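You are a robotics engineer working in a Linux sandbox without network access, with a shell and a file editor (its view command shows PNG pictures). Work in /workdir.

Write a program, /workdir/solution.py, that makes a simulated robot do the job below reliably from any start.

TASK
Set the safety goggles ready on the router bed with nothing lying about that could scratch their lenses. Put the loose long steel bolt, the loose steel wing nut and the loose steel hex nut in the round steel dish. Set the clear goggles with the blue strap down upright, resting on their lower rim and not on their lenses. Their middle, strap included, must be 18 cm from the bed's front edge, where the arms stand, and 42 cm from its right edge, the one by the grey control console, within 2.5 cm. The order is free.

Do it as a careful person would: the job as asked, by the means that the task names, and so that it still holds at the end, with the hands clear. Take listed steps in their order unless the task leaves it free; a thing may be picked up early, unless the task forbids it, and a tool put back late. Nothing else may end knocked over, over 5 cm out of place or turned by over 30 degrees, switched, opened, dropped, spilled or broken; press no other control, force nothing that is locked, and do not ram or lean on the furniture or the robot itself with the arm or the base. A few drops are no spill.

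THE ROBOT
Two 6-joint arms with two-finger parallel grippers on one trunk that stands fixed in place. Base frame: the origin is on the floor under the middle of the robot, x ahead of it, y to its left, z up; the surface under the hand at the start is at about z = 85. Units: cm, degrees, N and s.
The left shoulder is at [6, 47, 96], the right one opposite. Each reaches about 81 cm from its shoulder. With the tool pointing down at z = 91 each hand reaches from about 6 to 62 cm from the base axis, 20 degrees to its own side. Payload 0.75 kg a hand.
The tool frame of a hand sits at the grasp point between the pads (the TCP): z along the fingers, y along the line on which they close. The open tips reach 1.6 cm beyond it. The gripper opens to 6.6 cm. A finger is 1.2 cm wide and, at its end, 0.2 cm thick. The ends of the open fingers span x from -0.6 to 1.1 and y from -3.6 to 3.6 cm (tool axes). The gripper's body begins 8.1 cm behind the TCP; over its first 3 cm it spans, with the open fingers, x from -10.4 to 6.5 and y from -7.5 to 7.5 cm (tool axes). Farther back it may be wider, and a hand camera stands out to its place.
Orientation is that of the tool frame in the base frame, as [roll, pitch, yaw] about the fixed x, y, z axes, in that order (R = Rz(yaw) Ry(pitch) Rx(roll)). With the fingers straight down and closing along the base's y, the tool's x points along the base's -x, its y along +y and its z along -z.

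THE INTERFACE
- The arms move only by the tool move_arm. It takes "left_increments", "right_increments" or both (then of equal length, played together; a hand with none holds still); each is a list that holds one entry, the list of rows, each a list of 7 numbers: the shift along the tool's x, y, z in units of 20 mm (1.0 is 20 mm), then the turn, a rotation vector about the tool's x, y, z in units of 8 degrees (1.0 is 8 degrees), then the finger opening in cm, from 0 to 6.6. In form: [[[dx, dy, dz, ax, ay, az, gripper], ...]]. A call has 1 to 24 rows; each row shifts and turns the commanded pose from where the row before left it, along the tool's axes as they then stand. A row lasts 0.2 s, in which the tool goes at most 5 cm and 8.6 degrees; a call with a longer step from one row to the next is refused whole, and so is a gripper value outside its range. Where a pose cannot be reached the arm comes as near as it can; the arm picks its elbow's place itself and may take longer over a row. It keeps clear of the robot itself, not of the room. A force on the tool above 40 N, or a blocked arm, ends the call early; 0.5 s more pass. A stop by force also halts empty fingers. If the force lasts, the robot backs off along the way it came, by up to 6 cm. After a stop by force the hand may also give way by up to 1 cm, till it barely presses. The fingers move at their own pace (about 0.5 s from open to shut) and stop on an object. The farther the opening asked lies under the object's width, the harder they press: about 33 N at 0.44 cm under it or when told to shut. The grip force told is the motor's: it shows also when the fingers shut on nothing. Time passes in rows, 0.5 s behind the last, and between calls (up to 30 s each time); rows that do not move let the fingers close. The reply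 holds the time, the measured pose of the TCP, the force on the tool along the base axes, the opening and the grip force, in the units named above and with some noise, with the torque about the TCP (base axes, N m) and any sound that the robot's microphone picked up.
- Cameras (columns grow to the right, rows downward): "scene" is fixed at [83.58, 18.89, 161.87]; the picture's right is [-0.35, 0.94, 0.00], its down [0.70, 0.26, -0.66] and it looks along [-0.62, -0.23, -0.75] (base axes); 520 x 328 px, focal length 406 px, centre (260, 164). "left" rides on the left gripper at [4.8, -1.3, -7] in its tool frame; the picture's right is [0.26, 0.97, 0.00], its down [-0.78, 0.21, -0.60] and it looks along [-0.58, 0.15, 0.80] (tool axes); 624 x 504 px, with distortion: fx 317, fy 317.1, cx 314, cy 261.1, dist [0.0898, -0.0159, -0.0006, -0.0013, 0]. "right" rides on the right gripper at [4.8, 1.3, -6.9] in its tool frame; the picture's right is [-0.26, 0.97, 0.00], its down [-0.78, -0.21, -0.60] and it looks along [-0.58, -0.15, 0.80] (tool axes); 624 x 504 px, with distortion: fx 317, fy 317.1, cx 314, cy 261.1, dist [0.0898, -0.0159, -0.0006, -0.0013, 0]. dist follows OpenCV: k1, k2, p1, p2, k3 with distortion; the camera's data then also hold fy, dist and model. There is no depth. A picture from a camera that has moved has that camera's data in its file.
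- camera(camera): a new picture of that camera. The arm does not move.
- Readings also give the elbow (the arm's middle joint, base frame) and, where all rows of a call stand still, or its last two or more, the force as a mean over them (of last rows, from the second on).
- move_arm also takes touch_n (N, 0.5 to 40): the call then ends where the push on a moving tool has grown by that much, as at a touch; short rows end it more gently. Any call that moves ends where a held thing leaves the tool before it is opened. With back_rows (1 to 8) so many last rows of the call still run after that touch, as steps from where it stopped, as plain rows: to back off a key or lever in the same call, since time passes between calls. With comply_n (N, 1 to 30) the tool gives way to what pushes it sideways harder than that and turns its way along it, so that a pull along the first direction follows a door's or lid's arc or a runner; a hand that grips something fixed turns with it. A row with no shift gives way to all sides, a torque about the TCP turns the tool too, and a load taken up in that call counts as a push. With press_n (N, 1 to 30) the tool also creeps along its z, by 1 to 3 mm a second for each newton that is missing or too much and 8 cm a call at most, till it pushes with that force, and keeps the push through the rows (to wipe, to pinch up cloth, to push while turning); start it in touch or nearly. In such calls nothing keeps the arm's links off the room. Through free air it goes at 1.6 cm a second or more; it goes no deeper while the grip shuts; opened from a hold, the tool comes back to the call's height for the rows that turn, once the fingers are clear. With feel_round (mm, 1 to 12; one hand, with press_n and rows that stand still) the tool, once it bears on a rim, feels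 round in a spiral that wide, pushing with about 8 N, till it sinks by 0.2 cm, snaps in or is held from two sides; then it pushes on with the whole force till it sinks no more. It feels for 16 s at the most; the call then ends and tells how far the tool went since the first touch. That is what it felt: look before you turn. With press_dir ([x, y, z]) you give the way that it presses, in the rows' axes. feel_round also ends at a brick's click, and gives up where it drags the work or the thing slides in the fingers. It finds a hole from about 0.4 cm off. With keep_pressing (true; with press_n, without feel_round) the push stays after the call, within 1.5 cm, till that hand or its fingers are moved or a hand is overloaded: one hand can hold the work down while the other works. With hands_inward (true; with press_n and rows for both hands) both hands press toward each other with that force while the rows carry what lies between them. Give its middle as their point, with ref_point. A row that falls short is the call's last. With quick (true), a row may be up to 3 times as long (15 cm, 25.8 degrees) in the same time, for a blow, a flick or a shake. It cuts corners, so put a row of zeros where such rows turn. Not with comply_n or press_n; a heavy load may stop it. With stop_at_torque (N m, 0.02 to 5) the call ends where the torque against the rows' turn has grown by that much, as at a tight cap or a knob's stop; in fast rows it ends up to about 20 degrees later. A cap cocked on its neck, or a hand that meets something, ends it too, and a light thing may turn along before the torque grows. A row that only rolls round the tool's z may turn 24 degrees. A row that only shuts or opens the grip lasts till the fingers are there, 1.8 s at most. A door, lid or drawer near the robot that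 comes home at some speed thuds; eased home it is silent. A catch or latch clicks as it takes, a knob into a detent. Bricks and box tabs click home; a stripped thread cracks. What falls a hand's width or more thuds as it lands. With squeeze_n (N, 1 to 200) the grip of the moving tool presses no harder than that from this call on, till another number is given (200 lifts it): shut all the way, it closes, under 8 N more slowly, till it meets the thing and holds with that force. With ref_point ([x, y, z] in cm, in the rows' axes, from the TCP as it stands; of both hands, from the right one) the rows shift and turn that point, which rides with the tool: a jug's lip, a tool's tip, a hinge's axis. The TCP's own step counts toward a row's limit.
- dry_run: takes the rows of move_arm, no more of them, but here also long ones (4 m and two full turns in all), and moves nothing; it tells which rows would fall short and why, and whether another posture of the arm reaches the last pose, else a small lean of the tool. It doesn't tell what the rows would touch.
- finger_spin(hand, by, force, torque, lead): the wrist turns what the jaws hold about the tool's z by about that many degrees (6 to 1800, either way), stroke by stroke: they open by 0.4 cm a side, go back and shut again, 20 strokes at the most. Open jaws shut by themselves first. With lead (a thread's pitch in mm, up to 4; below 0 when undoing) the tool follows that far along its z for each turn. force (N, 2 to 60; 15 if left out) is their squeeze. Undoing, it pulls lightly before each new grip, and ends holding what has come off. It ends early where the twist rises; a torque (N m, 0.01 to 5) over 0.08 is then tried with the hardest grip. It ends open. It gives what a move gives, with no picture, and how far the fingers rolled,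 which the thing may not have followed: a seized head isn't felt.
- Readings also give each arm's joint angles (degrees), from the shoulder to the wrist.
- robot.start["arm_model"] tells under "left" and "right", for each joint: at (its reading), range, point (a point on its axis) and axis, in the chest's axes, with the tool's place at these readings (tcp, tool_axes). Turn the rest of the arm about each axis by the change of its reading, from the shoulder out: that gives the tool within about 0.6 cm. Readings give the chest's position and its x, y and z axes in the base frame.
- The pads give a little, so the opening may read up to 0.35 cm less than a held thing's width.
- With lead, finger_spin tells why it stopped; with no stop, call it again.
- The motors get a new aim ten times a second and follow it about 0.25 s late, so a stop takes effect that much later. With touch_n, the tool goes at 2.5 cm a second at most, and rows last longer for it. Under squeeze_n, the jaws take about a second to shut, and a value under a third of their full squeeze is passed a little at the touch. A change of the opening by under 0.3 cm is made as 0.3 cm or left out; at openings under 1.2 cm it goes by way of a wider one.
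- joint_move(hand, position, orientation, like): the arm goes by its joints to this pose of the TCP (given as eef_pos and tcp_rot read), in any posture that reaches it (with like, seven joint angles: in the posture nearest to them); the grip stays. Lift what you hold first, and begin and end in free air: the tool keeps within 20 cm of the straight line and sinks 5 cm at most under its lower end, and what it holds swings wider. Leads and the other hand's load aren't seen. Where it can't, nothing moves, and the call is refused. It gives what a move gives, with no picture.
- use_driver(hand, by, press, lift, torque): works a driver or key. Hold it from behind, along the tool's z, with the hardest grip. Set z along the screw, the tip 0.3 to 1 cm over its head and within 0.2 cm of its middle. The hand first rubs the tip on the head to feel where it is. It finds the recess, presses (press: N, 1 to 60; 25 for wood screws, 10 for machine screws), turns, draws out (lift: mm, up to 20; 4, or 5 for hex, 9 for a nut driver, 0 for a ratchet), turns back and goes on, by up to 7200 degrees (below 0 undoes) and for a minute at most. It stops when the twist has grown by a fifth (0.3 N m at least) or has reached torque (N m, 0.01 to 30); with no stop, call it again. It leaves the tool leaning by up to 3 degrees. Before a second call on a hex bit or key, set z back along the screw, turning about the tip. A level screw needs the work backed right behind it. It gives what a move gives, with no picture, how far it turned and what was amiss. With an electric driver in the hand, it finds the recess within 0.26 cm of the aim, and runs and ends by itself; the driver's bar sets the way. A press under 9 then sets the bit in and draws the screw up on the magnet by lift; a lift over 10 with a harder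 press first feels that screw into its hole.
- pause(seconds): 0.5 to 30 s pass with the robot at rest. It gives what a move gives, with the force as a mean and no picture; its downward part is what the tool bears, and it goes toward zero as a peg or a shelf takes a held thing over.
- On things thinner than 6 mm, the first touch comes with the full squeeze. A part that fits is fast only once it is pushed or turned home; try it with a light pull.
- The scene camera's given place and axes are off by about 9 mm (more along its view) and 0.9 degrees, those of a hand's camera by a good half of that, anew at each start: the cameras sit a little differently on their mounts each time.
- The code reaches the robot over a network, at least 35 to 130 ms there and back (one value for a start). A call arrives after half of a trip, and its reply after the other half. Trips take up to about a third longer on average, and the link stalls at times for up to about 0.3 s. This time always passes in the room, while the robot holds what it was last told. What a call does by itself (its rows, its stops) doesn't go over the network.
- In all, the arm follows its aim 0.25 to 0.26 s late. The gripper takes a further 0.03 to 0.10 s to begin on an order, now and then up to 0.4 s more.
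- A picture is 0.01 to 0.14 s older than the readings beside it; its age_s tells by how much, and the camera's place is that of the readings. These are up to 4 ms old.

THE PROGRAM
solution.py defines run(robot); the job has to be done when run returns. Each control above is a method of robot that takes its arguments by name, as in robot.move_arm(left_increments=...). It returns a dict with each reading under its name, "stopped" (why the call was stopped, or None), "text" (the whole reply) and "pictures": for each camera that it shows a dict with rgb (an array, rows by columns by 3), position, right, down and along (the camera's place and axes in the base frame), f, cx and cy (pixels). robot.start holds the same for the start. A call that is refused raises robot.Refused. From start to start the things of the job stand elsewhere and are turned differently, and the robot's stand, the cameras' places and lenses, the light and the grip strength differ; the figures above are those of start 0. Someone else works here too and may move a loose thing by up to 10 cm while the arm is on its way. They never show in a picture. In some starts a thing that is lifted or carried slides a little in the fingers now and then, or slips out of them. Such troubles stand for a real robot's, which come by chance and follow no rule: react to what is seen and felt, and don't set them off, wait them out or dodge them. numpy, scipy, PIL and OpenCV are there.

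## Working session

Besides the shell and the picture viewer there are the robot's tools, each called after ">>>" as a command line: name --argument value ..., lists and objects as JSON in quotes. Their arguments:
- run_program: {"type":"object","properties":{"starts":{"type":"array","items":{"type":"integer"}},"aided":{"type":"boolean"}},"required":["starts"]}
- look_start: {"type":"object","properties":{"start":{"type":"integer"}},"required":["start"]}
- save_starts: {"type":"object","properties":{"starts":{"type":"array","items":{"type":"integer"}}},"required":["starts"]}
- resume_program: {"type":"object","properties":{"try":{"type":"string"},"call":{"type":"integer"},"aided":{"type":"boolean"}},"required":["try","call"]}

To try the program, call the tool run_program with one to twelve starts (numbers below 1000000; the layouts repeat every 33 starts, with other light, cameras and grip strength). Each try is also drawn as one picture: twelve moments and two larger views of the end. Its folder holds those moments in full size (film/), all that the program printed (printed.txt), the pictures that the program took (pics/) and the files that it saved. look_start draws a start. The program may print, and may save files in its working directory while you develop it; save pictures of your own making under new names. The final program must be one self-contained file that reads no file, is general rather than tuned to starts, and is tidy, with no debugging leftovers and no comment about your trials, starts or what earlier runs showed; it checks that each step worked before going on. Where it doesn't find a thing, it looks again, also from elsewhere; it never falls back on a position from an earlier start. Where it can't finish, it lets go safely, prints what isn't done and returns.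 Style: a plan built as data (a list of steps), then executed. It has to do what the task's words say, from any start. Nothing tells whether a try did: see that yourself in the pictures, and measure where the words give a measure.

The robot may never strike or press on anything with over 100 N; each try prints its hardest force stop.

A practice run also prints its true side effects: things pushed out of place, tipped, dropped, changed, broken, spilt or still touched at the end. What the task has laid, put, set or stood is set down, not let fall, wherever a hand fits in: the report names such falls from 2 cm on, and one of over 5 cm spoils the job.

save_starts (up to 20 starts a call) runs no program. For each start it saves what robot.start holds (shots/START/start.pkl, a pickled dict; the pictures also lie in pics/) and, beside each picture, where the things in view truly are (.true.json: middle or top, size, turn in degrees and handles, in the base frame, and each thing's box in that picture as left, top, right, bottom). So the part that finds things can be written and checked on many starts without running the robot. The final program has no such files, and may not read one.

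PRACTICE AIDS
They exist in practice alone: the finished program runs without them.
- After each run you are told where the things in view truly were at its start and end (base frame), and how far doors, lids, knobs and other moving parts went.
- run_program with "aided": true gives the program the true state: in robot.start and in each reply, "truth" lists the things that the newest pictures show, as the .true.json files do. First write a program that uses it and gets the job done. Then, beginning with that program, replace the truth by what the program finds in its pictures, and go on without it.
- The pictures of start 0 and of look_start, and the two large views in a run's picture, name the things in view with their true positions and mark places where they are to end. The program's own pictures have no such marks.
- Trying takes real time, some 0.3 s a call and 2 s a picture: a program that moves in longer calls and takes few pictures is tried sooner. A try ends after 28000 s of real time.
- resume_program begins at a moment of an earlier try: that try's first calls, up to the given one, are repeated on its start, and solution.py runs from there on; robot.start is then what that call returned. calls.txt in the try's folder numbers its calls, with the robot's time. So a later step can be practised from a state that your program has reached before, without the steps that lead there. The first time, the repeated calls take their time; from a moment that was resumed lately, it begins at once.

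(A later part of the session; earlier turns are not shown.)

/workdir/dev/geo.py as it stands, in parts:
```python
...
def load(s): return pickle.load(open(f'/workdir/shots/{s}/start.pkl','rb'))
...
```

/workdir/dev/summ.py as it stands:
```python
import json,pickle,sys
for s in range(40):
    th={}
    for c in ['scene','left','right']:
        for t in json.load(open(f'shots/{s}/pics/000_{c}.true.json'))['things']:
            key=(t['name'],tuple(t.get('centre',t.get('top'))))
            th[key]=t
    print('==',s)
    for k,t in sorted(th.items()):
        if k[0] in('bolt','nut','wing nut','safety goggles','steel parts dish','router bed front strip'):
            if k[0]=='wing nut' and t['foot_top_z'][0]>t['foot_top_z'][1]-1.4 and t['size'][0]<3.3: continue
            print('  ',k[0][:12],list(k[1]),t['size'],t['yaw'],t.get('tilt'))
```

```bash
cd /workdir && ls dev && cat dev/p1.py
```

```text
ba.py
ba0.pkl
ba6.pkl
ba9.pkl
e1.py
e2.py
e3.py
e4.py
e5.py
e6.py
e7.py
e8.py
e9.py
geo.py
kin.py
ld.py
lib0.py
m.png
m2.png
match.py
match0.pkl
match6.pkl
match9.pkl
mont.py
mos0.png
mos6.png
mos9.png
opt.py
p1.py
p2.py
p3.py
rec.py
summ.py
"""Put the loose bolt, wing nut and hex nut in the dish and set the goggles on their mark.

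Both hands first photograph the bed. Those pictures calibrate the arms and cameras and show where
the bed's edges and the things are. Each thing is then looked at closely, picked, set down and
checked. Lengths are in cm, angles in degrees, forces in N; places are in the base frame.
"""
from dataclasses import dataclass
from functools import cached_property
from itertools import combinations, product

import cv2
import numpy as np
from scipy import ndimage
from scipy.optimize import least_squares, minimize
from scipy.spatial.transform import Rotation

BED = 85.0                      # height of the router bed
FROM_FRONT, FROM_RIGHT = 18.0, 42.0     # where the goggles' middle is to be

UPPER_ARM, FOREARM, HAND = 30.594, 30.0, 20.0
CROOK = 11.31                   # the upper arm's bend, which offsets shoulder and elbow readings
JOINT_LOW = np.array([-120, -60, 28, -110, 12, -171])
JOINT_HIGH = np.array([120, 67, 165, 110, 122, 171])
WIDE = 6.6                      # the widest opening
TIP = np.array([0.32, 0.0, 1.6])        # between the fingertips, in the tool frame
TIP_CORNERS = np.array([[0.87, -3.37, 1.6], [0.87, 3.37, 1.6]])     # of the open fingers
# How far the six joints' zeros, the camera's place and the camera's turn may be off.
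ERROR_SPREAD = np.array([1, .4, .5, 3, 1.5, 3, .4, .4, .5, .35, .35, .35])

# Poses (x, y, z, yaw, pitch, roll) whose pictures cover the bed from many wrist postures.
SURVEY = {
    "left": [(30, 5, 120, 80, 20, -15), (48, 9, 106, 50, 35, -20), (51, 38, 115, 90, 35, -15),
             (26, 42, 110, -10, 10, -10), (38, 26, 114, -140, 20, -5), (39, 43, 115, -160, 30, -5),
             (53, 38, 117, -120, 10, 10), (37, 12, 115, 150, 30, -15), (40, 7, 115, -150, 35, 10),
             (29, 10, 112, -150, 35, 5)],
    "right": [(35, -76, 109, 80, 20, 20), (33, -62, 115, 80, 30, 15), (32, -33, 109, 0, 25, -5),
              (42, -10, 108, -10, 30, 20), (34, -6, 120, -90, 35, 10), (51, -12, 113, -100, 30, 20),
              (35, -49, 115, -110, 30, 15), (48, -64, 114, -130, 35, -5), (32, -9, 116, 150, 35, 0),
              (37, -6, 113, 160, 30, -15)],
}
PARK = {"left": (32, 42, 112, 0, 0, 0), "right": (32, -50, 112, 0, 0, 0)}


class Trouble(Exception):
    """A step did not go as it should."""


# ---------------------------------------------------------------------------------- geometry

def rot_y(angle):
    c, s = np.cos(np.radians(angle)), np.sin(np.radians(angle))
    return np.array([[c, 0, s], [0, 1, 0], [-s, 0, c]])


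def rot_z(angle):
    c, s = np.cos(np.radians(angle)), np.sin(np.radians(angle))
    return np.array([[c, -s, 0], [s, c, 0], [0, 0, 1]])


def turn(vector):
    return Rotation.from_rotvec(vector, degrees=True).as_matrix()


def turn_vector(matrix):
    return Rotation.from_matrix(matrix).as_rotvec(degrees=True)


def length(vectors):
    return np.linalg.norm(vectors, axis=-1)


def bearing(vector):
    return np.degrees(np.arctan2(vector[1], vector[0]))


def over(place, height=0.0):
    """The point at this height over a place on the bed."""
    return np.array([place[0], place[1], BED + height])


def downward(yaw, pitch=0.0, roll=0.0):
    """Tool axes with the fingers down, then rolled, pitched and yawed."""
    return rot_z(yaw) @ rot_y(pitch) @ turn([roll, 0, 0]) @ np.diag([-1.0, 1.0, -1.0])


def listed_pose(entry):
    return np.array(entry[:3], float), downward(*entry[3:])


# -------------------------------------------------------------------------------------- arms

class Arm:
    """One arm. Its public poses are true ones; "read" poses are those the robot itself uses."""

    def __init__(self, robot, side):
        self.robot, self.side = robot, side
        self.sense = 1 if side == "right" else -1
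        start = robot.start
        self.shoulder = np.add(start["chest position"], start["arm_model"][side]["point"][1])
        self.errors = np.zeros(12)
        self.fingers = None     # mask of the open fingers in the hand's picture
        self.reply = start
        self.opening = WIDE
        self.command = self.read_pose()
        place, axes = self.command
        picture = start["pictures"][side]
        self.given_mount = (axes.T @ (picture["position"] - place), axes.T @ camera_axes(picture))

    def read_pose(self):
        angles = self.reply[self.side + "_tcp_rot"]
        return (np.array(self.reply[self.side + "_eef_pos"], float),
                Rotation.from_euler("xyz", angles, degrees=True).as_matrix())

    @property
    def gap(self):
        return self.reply[self.side + "_finger_gap"]

    @property
    def upward_force(self):
        return self.reply.get(self.side + "_mean force", self.reply[self.side + "_ft_force"])[2]

    @property
    def joints(self):
        return self.inverse(*self.read_pose())

    @property
    def pose(self):
        return self.forward(self.joints + self.errors[:6])

    @property
    def tip(self):
        place, axes = self.pose
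        return place + axes @ TIP

    @property
    def mount(self):
        return self.given_mount[0] + self.errors[6:9], turn(self.errors[9:]) @ self.given_mount[1]

    def forward(self, joints):
        waist = rot_z(self.sense * joints[0])
        upper = waist @ rot_y(joints[1] + CROOK)
        fore = waist @ rot_y(joints[1] + joints[2])
        axes = fore @ rot_z(self.sense * joints[3]) @ rot_y(joints[4]) @ rot_z(self.sense * joints[5])
        return self.shoulder + UPPER_ARM * upper[:, 2] + FOREARM * fore[:, 2] + HAND * axes[:, 2], axes

    def inverse(self, place, axes):
        def corner(a, b, opposite):
            return np.degrees(np.arccos(np.clip((a * a + b * b - opposite ** 2) / (2 * a * b), -1, 1)))

        wrist = place - HAND * axes[:, 2] - self.shoulder
        span = length(wrist)
        shoulder = np.degrees(np.arccos(wrist[2] / span)) - corner(UPPER_ARM, span, FOREARM) - CROOK
        elbow = 180 - corner(UPPER_ARM, FOREARM, span) + CROOK
        rest = (rot_z(bearing(wrist)) @ rot_y(shoulder + elbow)).T @ axes
        return np.array([self.sense * bearing(wrist), shoulder, elbow, self.sense * bearing(rest[:, 2]),
                         np.degrees(np.arccos(np.clip(rest[2, 2], -1, 1))),
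                         self.sense * bearing([-rest[2, 0], rest[2, 1]])])

    def joints_for(self, place, axes):
        """The joint readings at which the tool truly has this pose."""
        joints = self.inverse(place, axes) - self.errors[:6]
        return (joints + 180) % 360 - 180

    def margin(self, place, axes):
        """Degrees to the nearest joint limit at this pose; negative if out of reach."""
        joints = self.joints_for(place, axes)
        return min((joints - JOINT_LOW).min(), (JOINT_HIGH - joints).min())

    def swing(self, place, axes):
        """Go to a pose through free air, by the joints."""
        joints = self.joints_for(place, axes)
        place, axes = self.forward(joints)
        angles = Rotation.from_matrix(axes).as_euler("xyz", degrees=True)
        self.reply = self.robot.joint_move(hand=self.side, position=place.tolist(),
                                           orientation=angles.tolist(),
                                           like=np.insert(joints, 2, 0).tolist())
        self.command = self.read_pose() if self.reply["stopped"] else (place, axes)

    def play(self, poses, **options):
        """Send read poses as rows. Tells whether they all ran."""
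        for first in range(0, len(poses), 24):
            rows = []
            for place, axes in poses[first:first + 24]:
                last_place, last_axes = self.command
                rows.append(np.r_[last_axes.T @ (place - last_place) / 2,
                                  turn_vector(last_axes.T @ axes) / 8, self.opening].tolist())
                self.command = (place, axes)
            self.reply = self.robot.move_arm(**{self.side + "_increments": [rows]}, **options)
            if self.reply["stopped"]:
                self.command = self.read_pose()
                return False
        return True

    def look(self):
        return View(self, self.robot.camera(camera=self.side)["pictures"][self.side])
```

```bash
cd /workdir && cat dev/p2.py
```

```text
# ---------------------------------------------------------------------------------- pictures

def camera_axes(picture):
    return Rotation.from_matrix(np.c_[picture["right"], picture["down"], picture["along"]]).as_matrix()


class View:
    """A hand camera's picture with the camera's true pose."""

    def __init__(self, arm, picture):
        self.arm, self.rgb, self.gap = arm, np.asarray(picture["rgb"], np.uint8), arm.gap
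        self.lens = np.array([[picture["f"], 0, picture["cx"] - 0.5],
                              [0, picture.get("fy", picture["f"]), picture["cy"] - 0.5], [0, 0, 1]])
        self.distortion = np.array(picture.get("dist", np.zeros(5)), float)
        tool_axes = camera_axes(picture) @ arm.given_mount[1].T
        self.joints = arm.inverse(picture["position"] - tool_axes @ arm.given_mount[0], tool_axes)
        self.relocate()

    def relocate(self):
        """Take over the arm's calibration."""
        self.tool = place, axes = self.arm.forward(self.joints + self.arm.errors[:6])
        mount_place, mount_axes = self.arm.mount
        self.place, self.axes = place + axes @ mount_place, axes @ mount_axes

    def rays(self, pixels):
        """Unit rays through pixels, in the camera's axes."""
        flat = cv2.undistortPoints(np.float64(pixels).reshape(-1, 1, 2), self.lens, self.distortion)
        rays = np.c_[flat.reshape(-1, 2), np.ones(len(flat))]
        return rays / length(rays)[:, None]

    def pixels(self, points):
        """Where points show in the picture; those out of view land far outside it."""
        local = (np.asarray(points, float) - self.place) @ self.axes
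        depth = np.maximum(local[..., 2], 0.55 * length(local[..., :2]) + 1e-9)
        x, y = local[..., 0] / depth, local[..., 1] / depth
        k1, k2, p1, p2, k3 = self.distortion
        r = x * x + y * y
        gain = 1 + r * (k1 + r * (k2 + r * k3))
        bent = np.stack([x * gain + 2 * p1 * x * y + p2 * (r + 2 * x * x),
                         y * gain + 2 * p2 * x * y + p1 * (r + 2 * y * y)], -1)
        return bent * self.lens.diagonal()[:2] + self.lens[:2, 2]

    @cached_property
    def layers(self):
        """Per pixel: how grey, how like the bed and how detailed it is, and whether no finger hides it."""
        free = cv2.erode(np.uint8(~self.arm.fingers), np.ones((11, 11)))
        red, green, blue = cv2.split(cv2.GaussianBlur(np.float32(self.rgb), (0, 0), 0.7))
        bed = (free > 0) & (red > 1.35 * blue) & (red > green) & (green > blue) & (red > 50)
        if bed.sum() < 1000:
            return np.zeros(self.rgb.shape[:2] + (4,), np.float32)
        tint = np.log((blue + 5) / (red * np.median(blue[bed] / red[bed]) + 5))
        wood = np.clip(2 - tint / 0.2, 0, 1) * np.clip(red / np.median(red[bed]), 0, 1)
        light = np.log(green + 15)
        detail = abs(light - cv2.GaussianBlur(light, (0, 0), 3))
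        return cv2.merge([np.clip(tint / 0.6, -0.1, 1), wood, np.clip(detail / 0.15, 0, 1), np.float32(free)])

    def sample(self, points, hidden):
        """The layers at a list of points, with the last one turned into this view's weight there."""
        pixels = np.float32(np.resize(self.pixels(points), (len(points) // 1024 + 1, 1024, 2)))
        values = cv2.remap(self.layers, pixels, None, cv2.INTER_LINEAR).reshape(-1, 4)[:len(points)]
        seen = np.flatnonzero(values[:, 3] > 0)
        sight = points[seen] - self.place
        distance = length(sight)
        values[seen, 3] *= (35 * sight[:, 2] / distance / np.maximum(distance, 18)) ** 2
        if hidden:
            values[seen[hidden(self.place, sight)], 3] = 0
        return values


GREY, WOOD, DETAIL = range(3)


def evidence(views, points, layer, hidden=None):
    """A layer at points as a mean over the views, and how well each point is seen (0 to 1).

    A surface shows sharply only in points at its own height. hidden(eye, sight lines) tells which
    lines of sight are to be left out.
    """
    total, weight = 0.0, 0.0
    for view in views:
        values = view.sample(points.reshape(-1, 3), hidden).reshape(points.shape[:-1] + (4,))
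        total, weight = total + values[..., layer] * values[..., 3], weight + values[..., 3]
    return total / (weight + 1e-4), np.minimum(weight / 0.1, 1)


def grid(xs, ys, height):
    return np.stack(np.broadcast_arrays(xs[:, None], ys, BED + height), -1)


# ------------------------------------------------------------------------------- calibration

def find_fingers(views):
    """The open fingers' mask (what is dark in all of a hand's views) and rays to their tips' corners."""
    red = np.percentile([view.rgb[..., 0] for view in views], 80, axis=0)
    dark = ndimage.binary_opening(red < 0.55 * np.percentile(red, 70))
    labels, _ = ndimage.label(dark)
    mask = np.isin(labels, labels[-1][labels[-1] > 0])
    rows, columns = np.nonzero(mask & ~ndimage.binary_erosion(mask, border_value=1))
    rays = views[0].rays(np.c_[columns, rows])
    place, axes = views[0].arm.given_mount
    along = rays @ axes.T
    rim = place + along * (TIP[2] - place[2]) / np.maximum(along[:, 2:], 0.05)
    outward = rim[:, 0] - abs(rim[:, 1])
    tips = [rays[np.argmax(outward - 100 * (length(rim - corner) > 2.5))] for corner in TIP_CORNERS]
    return mask, np.array(tips)


def match_views(views):
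    """Features seen in two views each: the views' numbers and the two rays."""
    sift, matcher = cv2.SIFT_create(nfeatures=1500, contrastThreshold=0.012), cv2.BFMatcher()
    features = {}
    for number, view in enumerate(views):
        free = cv2.erode(np.uint8(~view.arm.fingers), np.ones((15, 15)))
        spots, looks = sift.detectAndCompute(cv2.cvtColor(view.rgb, cv2.COLOR_RGB2GRAY), free)
        if len(spots) > 20:
            features[number] = (view.rays([spot.pt for spot in spots]),
                                np.sqrt(looks / looks.sum(1, keepdims=True)))
    pairs, rays = [], []
    for a, b in combinations(features, 2):
        nearest = matcher.knnMatch(features[a][1], features[b][1], k=2)
        found = np.array([(features[a][0][m.queryIdx], features[b][0][m.trainIdx])
                          for m, rival in nearest if m.distance < 0.78 * rival.distance])
        if len(found) < 12:
            continue
        landing = [view.place + ray * (BED + 2 - view.place[2]) / np.minimum(ray[:, 2:], -0.05)
                   for view, ray in ((views[a], found[:, 0] @ views[a].axes.T),
                                     (views[b], found[:, 1] @ views[b].axes.T))]
        found = found[length(landing[0] - landing[1]) < 15]
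        if len(found) < 12:
            continue
        flat = found[..., :2] / found[..., 2:]
        _, agree = cv2.findEssentialMat(flat[:, 0].copy(), flat[:, 1].copy(), np.eye(3), cv2.RANSAC,
                                        0.999, 0.004)
        if agree is not None and agree.sum() >= 10:
            rays.extend(found[agree.ravel() > 0])
            pairs.extend([(a, b)] * int(agree.sum()))
    return np.array(pairs), np.array(rays)


def calibrate(arms, views):
    """Fit the joints' zeros and the cameras' mounts so that matched rays meet."""
    tips = []
    for arm in arms:
        arm.fingers, corners = find_fingers([view for view in views if view.arm is arm])
        tips.append(corners)
    pairs, rays = match_views(views)
    if len(pairs) < 200:
        raise Trouble("the pictures have too little in common to calibrate the arms")
    focal = views[0].lens[0, 0]

    def ray_gaps(errors):
        for arm, own in zip(arms, errors.reshape(len(arms), -1)):
            arm.errors = own.copy()
        for view in views:
            view.relocate()
        places = np.array([view.place for view in views])[pairs]
        along = np.einsum("npij,npj->npi", np.array([view.axes for view in views])[pairs], rays)
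        normals = np.cross((places[:, 1] - places[:, 0])[:, None], along)
        return focal * (normals[:, 0] * along[:, 1]).sum(1) / length(normals.reshape(-1, 6))

    def misfit(errors, scale):
        gaps = ray_gaps(errors) / scale
        corners = np.array([(TIP_CORNERS - arm.mount[0]) @ arm.mount[1] for arm in arms])
        off = focal * (corners / length(corners)[..., None] - tips).ravel() / (5 * scale)
        return np.r_[0.5 * np.sign(gaps) * np.sqrt(np.log1p(gaps ** 2)),
                     3.0 * np.sign(off) * np.sqrt(np.log1p(off ** 2)),
                     errors / np.tile(ERROR_SPREAD, len(arms))]

    errors = np.zeros(len(ERROR_SPREAD) * len(arms))
    for scale in (10, 3, 0.7):
        errors = least_squares(misfit, errors, args=(scale,), max_nfev=15).x
    left_over = np.median(abs(ray_gaps(errors)))
    print(f"calibrated on {len(pairs)} matches, to {left_over:.2f} px")
    if left_over > 0.8:
        raise Trouble("the pictures do not agree after calibration")
```

```bash
cd /workdir && cat dev/p3.py; cat dev/ld.py dev/rec.py dev/e9.py; ls; ls tries 2>/dev/null
```

```text
# ------------------------------------------------------------------------------------ shapes

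@dataclass
class Shape:
    """Points on a thing's upward faces (grey) and beside them (bed), about the thing's middle."""
    points: np.ndarray
    grey: np.ndarray
    step: float         # grid on which it is searched
    yaws: np.ndarray    # turns at which it is searched
    enough: float       # score from which it counts as found


@dataclass
class Thing:
    place: np.ndarray
    yaw: float
    score: float

    def point(self, along, across=0.0):
        return self.place + rot_z(self.yaw)[:2, :2] @ [along, across]


def part_shape(reach, face, period):
    u, v = np.mgrid[-4.2:4.21:0.1, -2:2.01:0.1]
    near = np.hypot(np.maximum(abs(u) - reach, 0), v) < 1.6
    grey, height = face(u[near], v[near])
    return Shape(np.c_[u[near], v[near], height], grey, 0.1, np.arange(0, period, 10), 0.6)


def bolt_face(u, v):
    return (abs(u) < 2.87) & (abs(v) < np.where(u < -2.2, 0.85, 0.48)), np.where(u < -2.2, 1.3, 0.85)


def nut_face(u, v):
    flats = np.max([abs(u * np.cos(a) + v * np.sin(a)) for a in np.radians([30, 90, 150])], axis=0)
    return (flats < 0.85) & (np.hypot(u, v) > 0.36), np.full(len(u), 0.85)


def wing_nut_face(u, v):
    radius = np.hypot(u, v)
    return ((radius > 0.27) & ((radius < 0.62) | (abs(u) < 1.85) & (abs(v) < 0.17)),
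            np.select([abs(u) < 0.85, abs(u) < 1.35], [0.85, 1.3], 1.7))


def ring(radius, count):
    angles = np.linspace(0, 2 * np.pi, count, endpoint=False)
    return radius * np.c_[np.cos(angles), np.sin(angles)]


def mirrored(half, count):
    """Evenly spaced points on a curve that is given from the middle line to one side."""
    whole = np.vstack([np.array(half[:0:-1]) * [1, -1, 1], half])
    way = np.r_[0, np.cumsum(length(np.diff(whole, axis=0)))]
    return np.stack([np.interp(np.linspace(0, way[-1], count), way, column) for column in whole.T], -1)


DISH_RADIUS, DISH_FLOOR_RADIUS, DISH_HEIGHT = 7.5, 5.6, 4.2
# The goggles face along +x; their middle is that of frame and strap together.
GOGGLES_HEIGHT, BROW_DEPTH = 7.5, 3.8
STRAP = mirrored([(-7.8, 0, 1), (-7.7, 2, 1), (-7.1, 4, 1.2), (-5.6, 6.1, 1.8), (-3.4, 7.4, 3),
                  (-1.5, 7.8, 3.8), (0.3, 7.8, 3.9)], 70)
BROW = mirrored([(5.8, 0, 7.3), (5.6, 2, 7.3), (4.95, 4, 7.3), (4.05, 5.5, 7.3)], 24)


def dish_shape():
    radii = (2, 4, 6.2, 6.8, 7.2, 7.8, 8.2, 8.8)
    points = np.vstack([ring(radius, int(12 * radius)) for radius in radii])
    return Shape(np.c_[points, np.full(len(points), DISH_HEIGHT)], length(points) < DISH_RADIUS,
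                 0.25, np.zeros(1), 0.62)


def goggles_shape():
    strap = np.c_[STRAP[:, :2], STRAP[:, 2].round()]
    grey = np.vstack([strap, strap] + [BROW + [shift, 0, 0] for shift in (-1.5, -0.8, 0, 0.8, 1.5)])
    bare = np.vstack([strap * [scale, scale, 1] for scale in (0.4, 0.83, 1.17)]
                     + [BROW + [shift, 0, 0] for shift in (-2.7, 2.4, 3.2)])
    points = np.vstack([grey, bare])
    return Shape(points, np.arange(len(points)) < len(grey), 0.25, np.arange(0, 360, 10), 0.55)


PARTS = ("bolt", "hex nut", "wing nut")
SHAPES = {"bolt": part_shape(2.5, bolt_face, 360), "hex nut": part_shape(0.6, nut_face, 180),
          "wing nut": part_shape(1.3, wing_nut_face, 180), "dish": dish_shape(), "goggles": goggles_shape()}


def agreement(all_sums, grey_sums, count):
    """Correlation of the greyness with a shape, from sums of (seen, grey, grey squared)."""
    seen = np.maximum(all_sums[..., 0], 1e-3)
    share, mean = grey_sums[..., 0] / seen, all_sums[..., 1] / seen
    spread = np.maximum(all_sums[..., 2] / seen - mean ** 2, 0) + 0.05 ** 2
    correlation = (grey_sums[..., 1] / seen - share * mean) / np.sqrt(
        np.maximum(share * (1 - share), 0.03) * spread)
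    return correlation * np.clip(seen / count / 0.6, 0, 1)


def fit_shapes(names, views, low, high, hidden):
    """For each named shape, where it fits best with its middle in the box from low to high."""
    step = SHAPES[names[0]].step
    pad = int(max(length(SHAPES[name].points[:, :2]).max() for name in names) / step) + 2
    xs, ys = (np.arange(a - pad * step, b + (pad + 1) * step, step) for a, b in zip(low, high))
    heights = np.unique(np.concatenate([SHAPES[name].points[:, 2] for name in names]))
    maps = [evidence(views, grid(xs, ys, height), GREY, hidden) for height in heights]
    maps = np.float32([np.dstack([seen, seen * grey, seen * grey ** 2]) for grey, seen in maps])

    def search(shape, levels, yaw):
        cells = np.rint(shape.points[:, :2] @ rot_z(yaw)[:2, :2].T / step).astype(int) + pad
        sums = []
        for weights in (np.ones(len(cells)), shape.grey):
            kernels = np.zeros((len(heights), 2 * pad + 1, 2 * pad + 1), np.float32)
            np.add.at(kernels, (levels, cells[:, 0], cells[:, 1]), weights)
            sums.append(sum(cv2.filter2D(maps[level], -1, kernels[level])[pad:-pad, pad:-pad]
                            for level in np.unique(levels)))
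        scores = agreement(*sums, len(cells))
        row, column = np.unravel_index(scores.argmax(), scores.shape)
        return scores[row, column], xs[row + pad], ys[column + pad], yaw

    def loss(pose, shape, levels):
        cells = (shape.points[:, :2] @ rot_z(pose[2])[:2, :2].T + pose[:2] - [xs[0], ys[0]]) / step
        values = np.stack([ndimage.map_coordinates(maps[..., k], [levels, *cells.T], order=1)
                           for k in range(3)], -1)
        return -agreement(values.sum(0), values[shape.grey].sum(0), len(cells))

    fits = {}
    for name in names:
        shape = SHAPES[name]
        levels = np.searchsorted(heights, shape.points[:, 2])
        rough = np.array(max(search(shape, levels, yaw) for yaw in shape.yaws)[1:], float)
        simplex = np.vstack([rough, rough + np.diag([step, step, 5])])
        best = minimize(loss, rough, (shape, levels), "Nelder-Mead",
                        options={"initial_simplex": simplex, "maxfev": 80})
        fits[name] = Thing(best.x[:2], best.x[2], -best.fun)
    return fits


# ----------------------------------------------------------------------------------- the bed

WORK_AREA = (np.array([18.0, -62.0]), np.array([70.0, 56.0]))     # what the hands can get at


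class Bed:
    """The bed's own frame: from its front right corner, away from the robot and to the left."""

    def __init__(self, views):
        step = 0.2
        xs, ys = np.arange(10, 42, step), np.arange(-50, 40, 1.0)
        wood, _ = evidence(views, grid(xs, ys, 0), WOOD)
        edge = xs[ndimage.gaussian_filter1d(wood, 1.5, axis=0, order=1).argmax(0)]
        lines = [np.polyfit(ys[[a, b]], edge[[a, b]], 1) for a, b in combinations(range(0, len(ys), 6), 2)]
        on_line = max((abs(np.polyval(line, ys) - edge) < 0.4 for line in lines), key=np.sum)
        if on_line.mean() < 0.4:
            raise Trouble("the bed's front edge was not found")
        slope, front = np.polyfit(ys[on_line], edge[on_line], 1)
        self.yaw = -np.degrees(np.arctan(slope))
        self.axes = rot_z(self.yaw)[:2, :2]

        inward, leftward = np.arange(1.5, 20, 0.5), np.arange(-98, -45, step)
        wood, seen = evidence(views, grid(inward, leftward, 0) @ rot_z(self.yaw).T + [front, 0, 0], WOOD)
        rise = ndimage.gaussian_filter1d(wood, 1.5, order=1) * ndimage.minimum_filter1d(seen, 15)
        edge = leftward[rise.argmax(1)]
        on_line = abs(edge - np.median(edge)) < 0.5
        if on_line.mean() < 0.6 or np.median(rise.max(1)) < 0.05:
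            raise Trouble("the bed's right edge was not found")
        self.corner = self.axes @ [0, edge[on_line].mean()] + [front, 0]

    def place(self, from_front, from_right):
        return self.corner + self.axes @ [from_front, from_right]

    def measure(self, places):
        """Distances from the front edge and from the right edge."""
        return (places - self.corner) @ self.axes

    def hider(self, discs=()):
        """A test for lines of sight that miss the bed or cross a disc (place, radius, height)."""
        def hidden(eye, sight):
            slope = sight[:, :2] / np.minimum(sight[:, 2:], -1e-3)
            inside = self.measure(eye[:2] + slope * (BED - eye[2]))
            lost = (inside[:, 0] < 0.25) | (inside[:, 1] < 0.25)
            for place, radius, height in discs:
                lost |= np.hypot(*(eye[:2] - place + slope * (BED + height - eye[2])).T) < radius
            return lost
        return hidden


def grey_specks(views, low, high, hidden):
    """Small grey things that lie by themselves, each with its long direction."""
    step = 0.15
    xs, ys = (np.arange(a - 5, b + 5, step) for a, b in zip(low, high))
    grey, seen = evidence(views, grid(xs, ys, 0.9), GREY, hidden)
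    grey = np.float32(grey * (seen > 0.5))
    ground = cv2.resize(ndimage.percentile_filter(grey[::4, ::4], 35, 15), grey.shape[::-1])
    grey = grey - np.clip(ground, -0.1, 0.2)
    labels, _ = ndimage.label(ndimage.binary_dilation(grey > 0.3, iterations=2))
    specks = []
    for label, box in enumerate(ndimage.find_objects(labels), 1):
        rows, columns = np.nonzero((labels[box] == label) & (grey[box] > 0.3))
        points = np.c_[xs[box[0]][rows], ys[box[1]][columns]]
        middle = points.mean(0)
        if (0.35 < len(points) * step ** 2 < 10 and length(points - middle).max() < 4
                and np.all((low < middle) & (middle < high))):
            long_way = np.linalg.eigh(np.cov(points.T))[1][:, 1]
            specks.append(Thing(middle, bearing(long_way), 0.0))
    return specks


import pickle,sys,os,glob,numpy as np,cv2
from mont import mont
np.set_printoptions(precision=2,suppress=True,linewidth=200)
for _f in ('p1.py','p2.py','p3.py','p4.py','p5.py'):
    if os.path.exists('/workdir/dev/'+_f): exec(compile(open('/workdir/dev/'+_f).read(),'/workdir/dev/'+_f,'exec'))
class Fake: pass
def loadrun(d,cache=True):
    """-> arms, views (first 20 = survey), truth dict, log"""
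    d=d if os.path.exists(d) else '/workdir/runs/'+d
    st,log=pickle.load(open(d+'/log.pkl','rb')); rb=Fake(); rb.start=st
    arms={s:Arm(rb,s) for s in('left','right')};V=[];T={}
    if isinstance(log[0],dict): log=[x for r in log for x in(('move_arm',{},r['last']),('camera',{'camera':r['cam']},r))];N=52
    else: N=20
    for n,k,r in [('start',{},st)]+log:
        if 'left_eef_pos' in r:
            for a in arms.values(): a.reply=r
        if n=='camera' and k['camera'] in arms:
            V.append(View(arms[k['camera']],r['pictures'][k['camera']])); V[-1].truth=r.get('truth')
        for t in r.get('truth') or []:
            if t.get('foot_top_z',[0])[0]<85.3: T.setdefault(t['name'],t)
    arms=list(arms.values())
    if cache and os.path.exists(d+'/cal.pkl'):
        for a,(e,f) in zip(arms,pickle.load(open(d+'/cal.pkl','rb'))): a.errors,a.fingers=e,f
    else:
        calibrate(arms,V[:N]); pickle.dump([(a.errors,a.fingers) for a in arms],open(d+'/cal.pkl','wb'))
    for v in V: v.relocate()
    return arms,V,T,log
def crop(v,c,r,size=150,gamma=.8):
    u=v.pixels(np.array(c,float));h=r*330/length(v.place-c)
    if not(h<u[0]<624-h and h<u[1]<504-h) or v.arm.fingers[int(u[1]),int(u[0])]: return None
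    k=size/2/h
    return cv2.warpAffine((255*(v.rgb[...,::-1]/255)**gamma).astype(np.uint8),np.array([[k,0,size/2-k*u[0]],[0,k,size/2-k*u[1]]]),(size,size),flags=cv2.INTER_CUBIC)


import pickle as _pk
class Rec:
    """dev only: records every call"""
    def __init__(s,robot): s.r=robot; s.start=robot.start; s.Refused=robot.Refused; s.log=[]
    def __getattr__(s,n):
        def f(**k):
            r=getattr(s.r,n)(**k); s.log.append((n,k,dict(r))); return r
        return f
    def dump(s): _pk.dump((dict(s.start),s.log),open('log.pkl','wb'))
from ld import *
import time
NM={'bolt':'bolt','hex nut':'nut','wing nut':'wing nut','dish':'steel parts dish','goggles':'safety goggles'}
for d in sys.argv[1:]:
    arms,V,T,log=loadrun(d);V=V[:20];t=time.time()
    bed=Bed(V);s=T['router bed front strip']['top'];tc=np.array([s[0]-12.8,s[1]-73]);print(d,bed.corner-tc,round(bed.yaw,2))
    err=lambda n,f:bed.measure(f.place)-(T[NM[n]]['centre'][:2]-tc)
    F=fit_shapes(('dish','goggles'),V,*WORK_AREA,bed.hider())
    for n,f in F.items(): print('  ',n,err(n,f),round(f.yaw-T[NM[n]]['yaw']),round(f.score,2),round(time.time()-t,1))
    D,G=F['dish'],F['goggles']
    h=bed.hider([(D.place,7.8,4.2),(D.place,6,0),(G.place,8.6,1),(G.place,8.6,4),(G.point(5),3.5,7.5),(G.point(3.5,4.5),3.5,7.5),(G.point(3.5,-4.5),3.5,7.5)])
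    for sp in grey_specks(V,*WORK_AREA,h):
        F=fit_shapes(PARTS,V,sp.place-1.2,sp.place+1.2,h);n=max(F,key=lambda n:F[n].score)
        print('  ',sp.place,n,err(n,F[n]),round((F[n].yaw-T[NM[n]]['yaw']+180)%360-180),np.array([f.score for f in F.values()]),round(time.time()-t,1))
dev
pics
runs
shots
solution.py
start0
```

```bash
cd /workdir && python3 dev/summ.py | head -50; ls runs runs/006_start30; tail -40 solution.py
```

```text
== 0
   bolt [26.8, 27.0, 85.9] [5.8, 2.0, 1.7] -24.0 0
   nut [40.2, 23.1, 85.4] [1.9, 1.6, 0.8] 39.0 0
   router bed f [34.8, 1.0, 85.0] [124.0, 25.0] -90.0 None
   safety goggl [37.0, -13.0, 88.7] [16.4, 15.9, 7.6] 0.0 1
   steel parts  [32.2, 8.8, 87.1] [15.0, 14.6, 4.2] 82.0 0
   wing nut [55.4, 0.7, 86.0] [3.8, 1.2, 1.9] -67.0 0
== 1
   bolt [41.8, 32.4, 85.9] [5.8, 2.0, 1.7] -86.0 0
   nut [43.3, 23.9, 85.4] [1.9, 1.6, 0.8] 41.0 0
   router bed f [34.8, 6.0, 85.0] [124.0, 25.0] -90.0 None
   safety goggl [37.0, -8.0, 88.7] [16.4, 15.9, 7.6] 0.0 1
   steel parts  [40.6, 10.8, 87.1] [15.0, 14.6, 4.2] -105.0 0
   wing nut [52.6, 14.7, 86.0] [3.8, 1.2, 1.9] -43.0 0
== 2
   bolt [45.7, 36.7, 85.9] [5.8, 2.0, 1.7] 13.0 0
   nut [52.1, 20.0, 85.4] [1.9, 1.6, 0.8] -82.0 0
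   router bed f [39.8, 6.0, 85.0] [124.0, 25.0] -90.0 None
   safety goggl [42.0, -8.0, 88.7] [16.4, 15.9, 7.6] 0.0 1
   steel parts  [38.3, 11.9, 87.1] [15.0, 14.6, 4.2] 77.0 0
   wing nut [54.8, 2.1, 86.0] [3.8, 1.2, 1.9] 174.0 0
== 3
   bolt [42.6, 33.2, 85.9] [5.8, 2.0, 1.7] 133.0 0
   nut [36.1, 32.8, 85.4] [1.9, 1.6, 0.8] -139.0 0
   router bed f [39.8, 6.0, 85.0] [124.0, 25.0] -90.0 None
   safety goggl [38.4, -6.9, 88.7] [16.4, 15.9, 7.6] 89.0 1
   steel parts  [39.2, 12.5, 87.1] [15.0, 14.6, 4.2] -3.0 0
   wing nut [59.3, 5.2, 86.0] [3.8, 1.2, 1.9] -120.0 0
== 4
   bolt [35.3, 23.6, 85.9] [5.8, 2.0, 1.7] -11.0 0
   nut [45.6, 34.0, 85.4] [1.9, 1.6, 0.8] 143.0 0
   router bed f [34.8, 1.0, 85.0] [124.0, 25.0] -90.0 None
   safety goggl [37.0, -13.0, 88.7] [16.4, 15.9, 7.6] 0.0 1
   steel parts  [36.8, 9.0, 87.1] [15.0, 14.6, 4.2] -58.0 0
   wing nut [53.7, 4.2, 86.0] [3.8, 1.2, 1.9] 95.0 0
== 5
   bolt [25.7, 16.6, 85.9] [5.8, 2.0, 1.7] 63.0 0
   nut [46.1, 23.0, 85.4] [1.9, 1.6, 0.8] 87.0 0
   router bed f [34.8, 1.0, 85.0] [124.0, 25.0] -90.0 None
   safety goggl [37.0, -13.0, 88.7] [16.4, 15.9, 7.6] 0.0 1
   steel parts  [40.8, 11.3, 87.1] [15.0, 14.6, 4.2] 178.0 0
   wing nut [52.0, 10.4, 86.0] [3.8, 1.2, 1.9] -62.0 0
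== 6
   bolt [27.9, 17.7, 85.9] [5.8, 2.0, 1.7] -91.0 0
   nut [47.1, 26.7, 85.4] [1.9, 1.6, 0.8] 102.0 0
   router bed f [34.8, 1.0, 85.0] [124.0, 25.0] -90.0 None
   safety goggl [37.0, -13.0, 88.7] [16.4, 15.9, 7.6] 0.0 1
   steel parts  [33.9, 4.3, 87.1] [15.0, 14.6, 4.2] 1.0 0
   wing nut [46.7, 8.6, 86.0] [3.8, 1.2, 1.9] 140.0 0
== 7
runs:
003_start24
004_start0
005_start0
005_start6
005_start9
006_start2
006_start24
006_start30
006_start5
006_start8

runs/006_start30:
cal.pkl
calls.txt
film
film.png
log.pkl
pics
printed.txt
solution.py
import pickle as _pk
class Rec:
    """dev only: records every call"""
    def __init__(s,robot): s.r=robot; s.start=robot.start; s.Refused=robot.Refused; s.log=[]
    def __getattr__(s,n):
        def f(**k):
            r=getattr(s.r,n)(**k); s.log.append((n,k,dict(r))); return r
        return f
    def dump(s): _pk.dump((dict(s.start),s.log),open('log.pkl','wb'))
import time
def run(robot):
    robot=Rec(robot); np.set_printoptions(precision=2,suppress=True,linewidth=200)
    arms=[Arm(robot,s) for s in('left','right')]
    def sw(a,p,R):
        a.swing(p,R); t=a.reply['time_s']; l=a.inverse(*a.command)-a.joints; p0=a.read_pose()[0]
        a.play([a.command]); print(a.side,t,l,a.read_pose()[0]-p0,a.reply['stopped'])
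    try:
        for a in arms: sw(a,*listed_pose(PARK[a.side]))
        print(robot.log[0][2]['text'][-300:])
        V=[]
        for a in arms[::-1]:
            for e in SURVEY[a.side]:
                sw(a,*listed_pose(e)); V.append(a.look())
            sw(a,*listed_pose(PARK[a.side]))
        t=time.time();calibrate(arms,V);print(time.time()-t,[a.errors for a in arms])
        T={}
        for n,k,r in robot.log:
            for t in r.get('truth') or []:
                if t.get('foot_top_z',[99])[0]<85.3: T[t['name']]=t
        a=arms[0]
        for n in('wing nut','nut','bolt'):
            c=np.array(T[n]['centre']); az=bearing(c-a.shoulder)
            for yaw,pitch in((0,-10),(150,30),(-150,30)):
                R=downward(az+yaw,pitch); p=c-R@(a.mount[0]+a.mount[1]@[0,-3,17]); p[2]=max(p[2],95)
                if a.margin(p,R)>0:
                    hi=p+[0,0,10]-2*np.r_[np.cos(np.radians(az)),np.sin(np.radians(az)),0]
                    if a.margin(hi,R)<0: continue
                    sw(a,hi,R); a.play([a.forward(a.joints_for(x,R)) for x in np.linspace(hi,p,5)]+[a.forward(a.joints_for(p,R))]*2); a.look()
                    a.play([a.forward(a.joints_for(x,R)) for x in np.linspace(p,hi,5)])
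    finally: robot.dump()
```

View /workdir/start0/pics/000_scene.png

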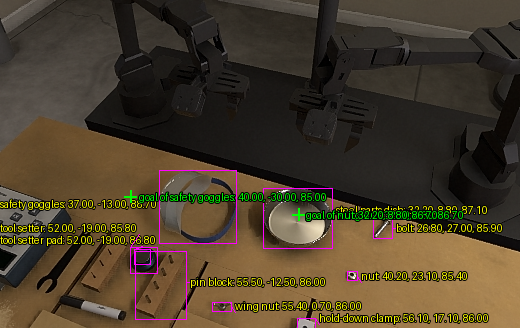

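```bash
cd /workdir && cat dev/geo.py | head -40; cat > dev/lay.py <<'E'
import json,glob,numpy as np
def lay(s):
    T={}
    for f in sorted(glob.glob(f'/workdir/shots/{s}/pics/*.true.json')):
        d=json.load(open(f)); d=d if isinstance(d,list) else d.get('things',d)
        for t in d:
            k=t['name'] if t.get('foot_top_z',[0])[0]<85.3 else t['name']+'^'
            T.setdefault(k,t)
    return T
if __name__=='__main__':
    print({k:v for k,v in lay(0).items() if k in('pin block','hold-down clamp')}, list(lay(0)))
    for s in range(33):
        T=lay(s); f=lambda n:'%s(%.0f,%.0f,%d)'%(n[:2],*T[n]['centre'][:2],T[n]['yaw']) if n in T else n[:2]+'?'
        t=T['router bed front strip']['top']
        print(s,'bed(%.0f,%.0f)'%(t[0]-34.8,t[1]-1),*[f(n) for n in('safety goggles','steel parts dish','bolt','nut','wing nut')])
E
cd dev && python3 lay.py
```

```text
import numpy as np, cv2, pickle, json
def proj(p,P):
    P=np.asarray(P,float); d=P-np.array(p['position'])
    z=d@np.array(p['along']); x=d@np.array(p['right'])/z; y=d@np.array(p['down'])/z
    if 'dist' in p:
        k1,k2,p1,p2,k3=p['dist']; r=x*x+y*y; s=1+k1*r+k2*r*r+k3*r**3
        bad=r>3
        x,y=x*s+2*p1*x*y+p2*(r+2*x*x), y*s+p1*(r+2*y*y)+2*p2*x*y
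        x=np.where(bad,-9,x)
    u=p['cx']+p['f']*x; v=p['cy']+p.get('fy',p['f'])*y
    u=np.where(z>0,u,-1e4)
    return np.stack([u,v],-1)
def ortho(p,x0=10,x1=90,y0=-95,y1=80,res=0.125,z=85):
    X,Y=np.meshgrid(np.arange(x1,x0,-res),np.arange(y1,y0,-res),indexing='ij')
    uv=proj(p,np.stack([X,Y,X*0+z],-1)).astype(np.float32)
    im=cv2.remap(p['rgb'],uv[...,0],uv[...,1],cv2.INTER_LINEAR)[...,::-1].copy()
    for x in range(int(np.ceil(x0/10)*10),x1,10):
        r=int((x1-x)/res); cv2.line(im,(0,r),(12,r),(0,255,0)); cv2.putText(im,str(x),(14,r+4),0,.4,(0,255,0))
    for y in range(int(np.ceil(y0/10)*10),y1,10):
        c=int((y1-y)/res); cv2.line(im,(c,0),(c,10),(0,255,0)); cv2.putText(im,str(y),(c-10,22),0,.4,(0,255,0))
        for x in range(int(np.ceil(x0/10)*10),x1,10):
            cv2.circle(im,(c,int((x1-x)/res)),1,(0,255,0),-1)
    return im
def load(s): return pickle.load(open(f'/workdir/shots/{s}/start.pkl','rb'))
def truth(s):
    th={}
    for c in ['scene','left','right']:
        for t in json.load(open(f'/workdir/shots/{s}/pics/000_{c}.true.json'))['things']:
            th[(t['name'],tuple(t.get('centre',t.get('top'))))]=t
    return list(th.values())
{'pin block': {'name': 'pin block', 'centre': [55.5, -12.5, 86.0], 'size': [4.0, 13.0, 2.0], 'yaw': -90.0, 'tilt': 0, 'foot_top_z': [85.0, 87.0]}, 'hold-down clamp': {'name': 'hold-down clamp', 'centre': [56.1, 17.1, 86.0], 'size': [3.0, 6.6, 2.0], 'yaw': 91.0, 'tilt': 0, 'foot_top_z': [85.0, 86.9], 'box': [284, 317, 316, 359]}} ['bolt', 'steel parts dish', 'wing nut', 'nut', 'safety goggles', 'router bed front strip', 'locating pin^', 'tool setter pad', 'tool setter', 'wing nut^', 'pin block', 'engraving router bit^', 'hold-down clamp', 'clamp bolt']
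0 bed(0,0) sa(37,-13,0) st(32,9,82) bo(27,27,-24) nu(40,23,39) wi(55,1,-67)
1 bed(0,5) sa(37,-8,0) st(41,11,-105) bo(42,32,-86) nu(43,24,41) wi(53,15,-43)
2 bed(5,5) sa(42,-8,0) st(38,12,77) bo(46,37,13) nu(52,20,-82) wi(55,2,174)
3 bed(5,5) sa(38,-7,89) st(39,12,-3) bo(43,33,133) nu(36,33,-139) wi(59,5,-120)
4 bed(0,0) sa(37,-13,0) st(37,9,-58) bo(35,24,-11) nu(46,34,143) wi(54,4,95)
5 bed(0,0) sa(37,-13,0) st(41,11,178) bo(26,17,63) nu(46,23,87) wi(52,10,-62)
6 bed(0,0) sa(37,-13,0) st(34,4,1) bo(28,18,-91) nu(47,27,102) wi(47,9,140)
7 bed(0,0) sa(34,-11,180) st(30,8,-60) bo(44,29,150) nu(36,29,69) wi(49,9,-20)
8 bed(0,10) sa(34,-4,0) st(41,15,-10) bo(26,22,-46) nu(44,30,52) wi(52,20,-96)
9 bed(0,5) sa(37,-8,0) st(36,17,-80) bo(42,31,-170) nu(36,31,118) wi(53,0,-147)
10 bed(0,0) sa(37,-13,0) st(34,6,-168) bo(30,28,114) nu(37,27,-46) wi(55,-3,-102)
11 bed(0,0) sa(37,-13,0) st(32,7,84) bo(36,25,-59) nu(43,19,138) wi(45,5,120)
12 bed(0,0) sa(37,-13,0) st(41,6,66) bo(37,34,156) nu(46,24,74) wi(54,7,-21)
13 bed(0,0) sa(37,-13,0) st(30,5,95) bo(39,18,-138) nu(39,35,17) wi(54,8,171)
14 bed(5,0) sa(42,-21,91) st(43,7,-162) bo(34,28,-109) nu(45,24,-125) wi(58,6,85)
15 bed(0,-5) sa(37,-18,0) st(41,0,-3) bo(27,11,140) nu(41,11,-24) wi(52,-7,146)
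16 bed(-0,-5) sa(37,-18,0) st(34,0,177) bo(41,28,-160) nu(46,4,-27) wi(55,-8,23)
17 bed(0,0) sa(37,-13,0) st(40,4,-88) bo(36,25,-100) nu(38,17,-85) wi(51,6,49)
18 bed(0,5) sa(32,-8,0) st(28,10,89) bo(34,29,86) nu(44,24,-44) wi(53,11,-108)
19 bed(0,0) sa(32,-20,0) st(34,7,5) bo(37,19,-119) nu(31,23,169) wi(53,8,-64)
20 bed(0,0) sa(35,-15,-180) st(32,6,96) bo(26,21,148) nu(42,16,131) wi(50,-2,157)
21 bed(0,5) sa(37,-8,0) st(29,14,92) bo(36,31,-151) nu(40,22,17) wi(51,4,-62)
22 bed(0,0) sa(37,-13,0) st(38,12,180) bo(24,19,67) nu(37,32,-177) wi(53,11,-74)
23 bed(0,5) sa(39,-9,-90) st(36,11,95) bo(25,29,-6) nu(48,14,-32) wi(50,7,1)
24 bed(0,-10) sa(37,-26,89) st(36,-4,-81) bo(34,15,-69) nu(43,26,69) wi(48,4,-140)
25 bed(0,0) sa(37,-13,0) st(32,9,-13) bo(26,23,-96) nu(43,35,-109) wi(52,10,-42)
26 bed(5,-5) sa(43,-18,180) st(41,-0,-1) bo(31,15,-129) nu(48,16,96) wi(59,4,-28)
27 bed(0,0) sa(37,-13,0) st(32,16,176) bo(35,35,155) nu(46,25,111) wi(53,11,-3)
28 bed(5,5) sa(42,-8,0) st(43,12,176) bo(36,34,-113) nu(44,38,-97) wi(53,4,82)
29 bed(0,5) sa(37,-8,0) st(33,12,-96) bo(42,36,177) nu(45,32,92) wi(44,11,134)
30 bed(0,0) sa(37,-13,0) st(38,6,67) bo(40,30,-145) nu(40,20,-58) wi(54,-8,-176)
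31 bed(0,5) sa(37,-8,0) st(36,10,-91) bo(30,25,78) nu(44,25,-6) wi(54,12,145)
32 bed(0,0) sa(37,-13,0) st(31,5,-87) bo(27,20,93) nu(39,19,24) wi(55,6,72)
```

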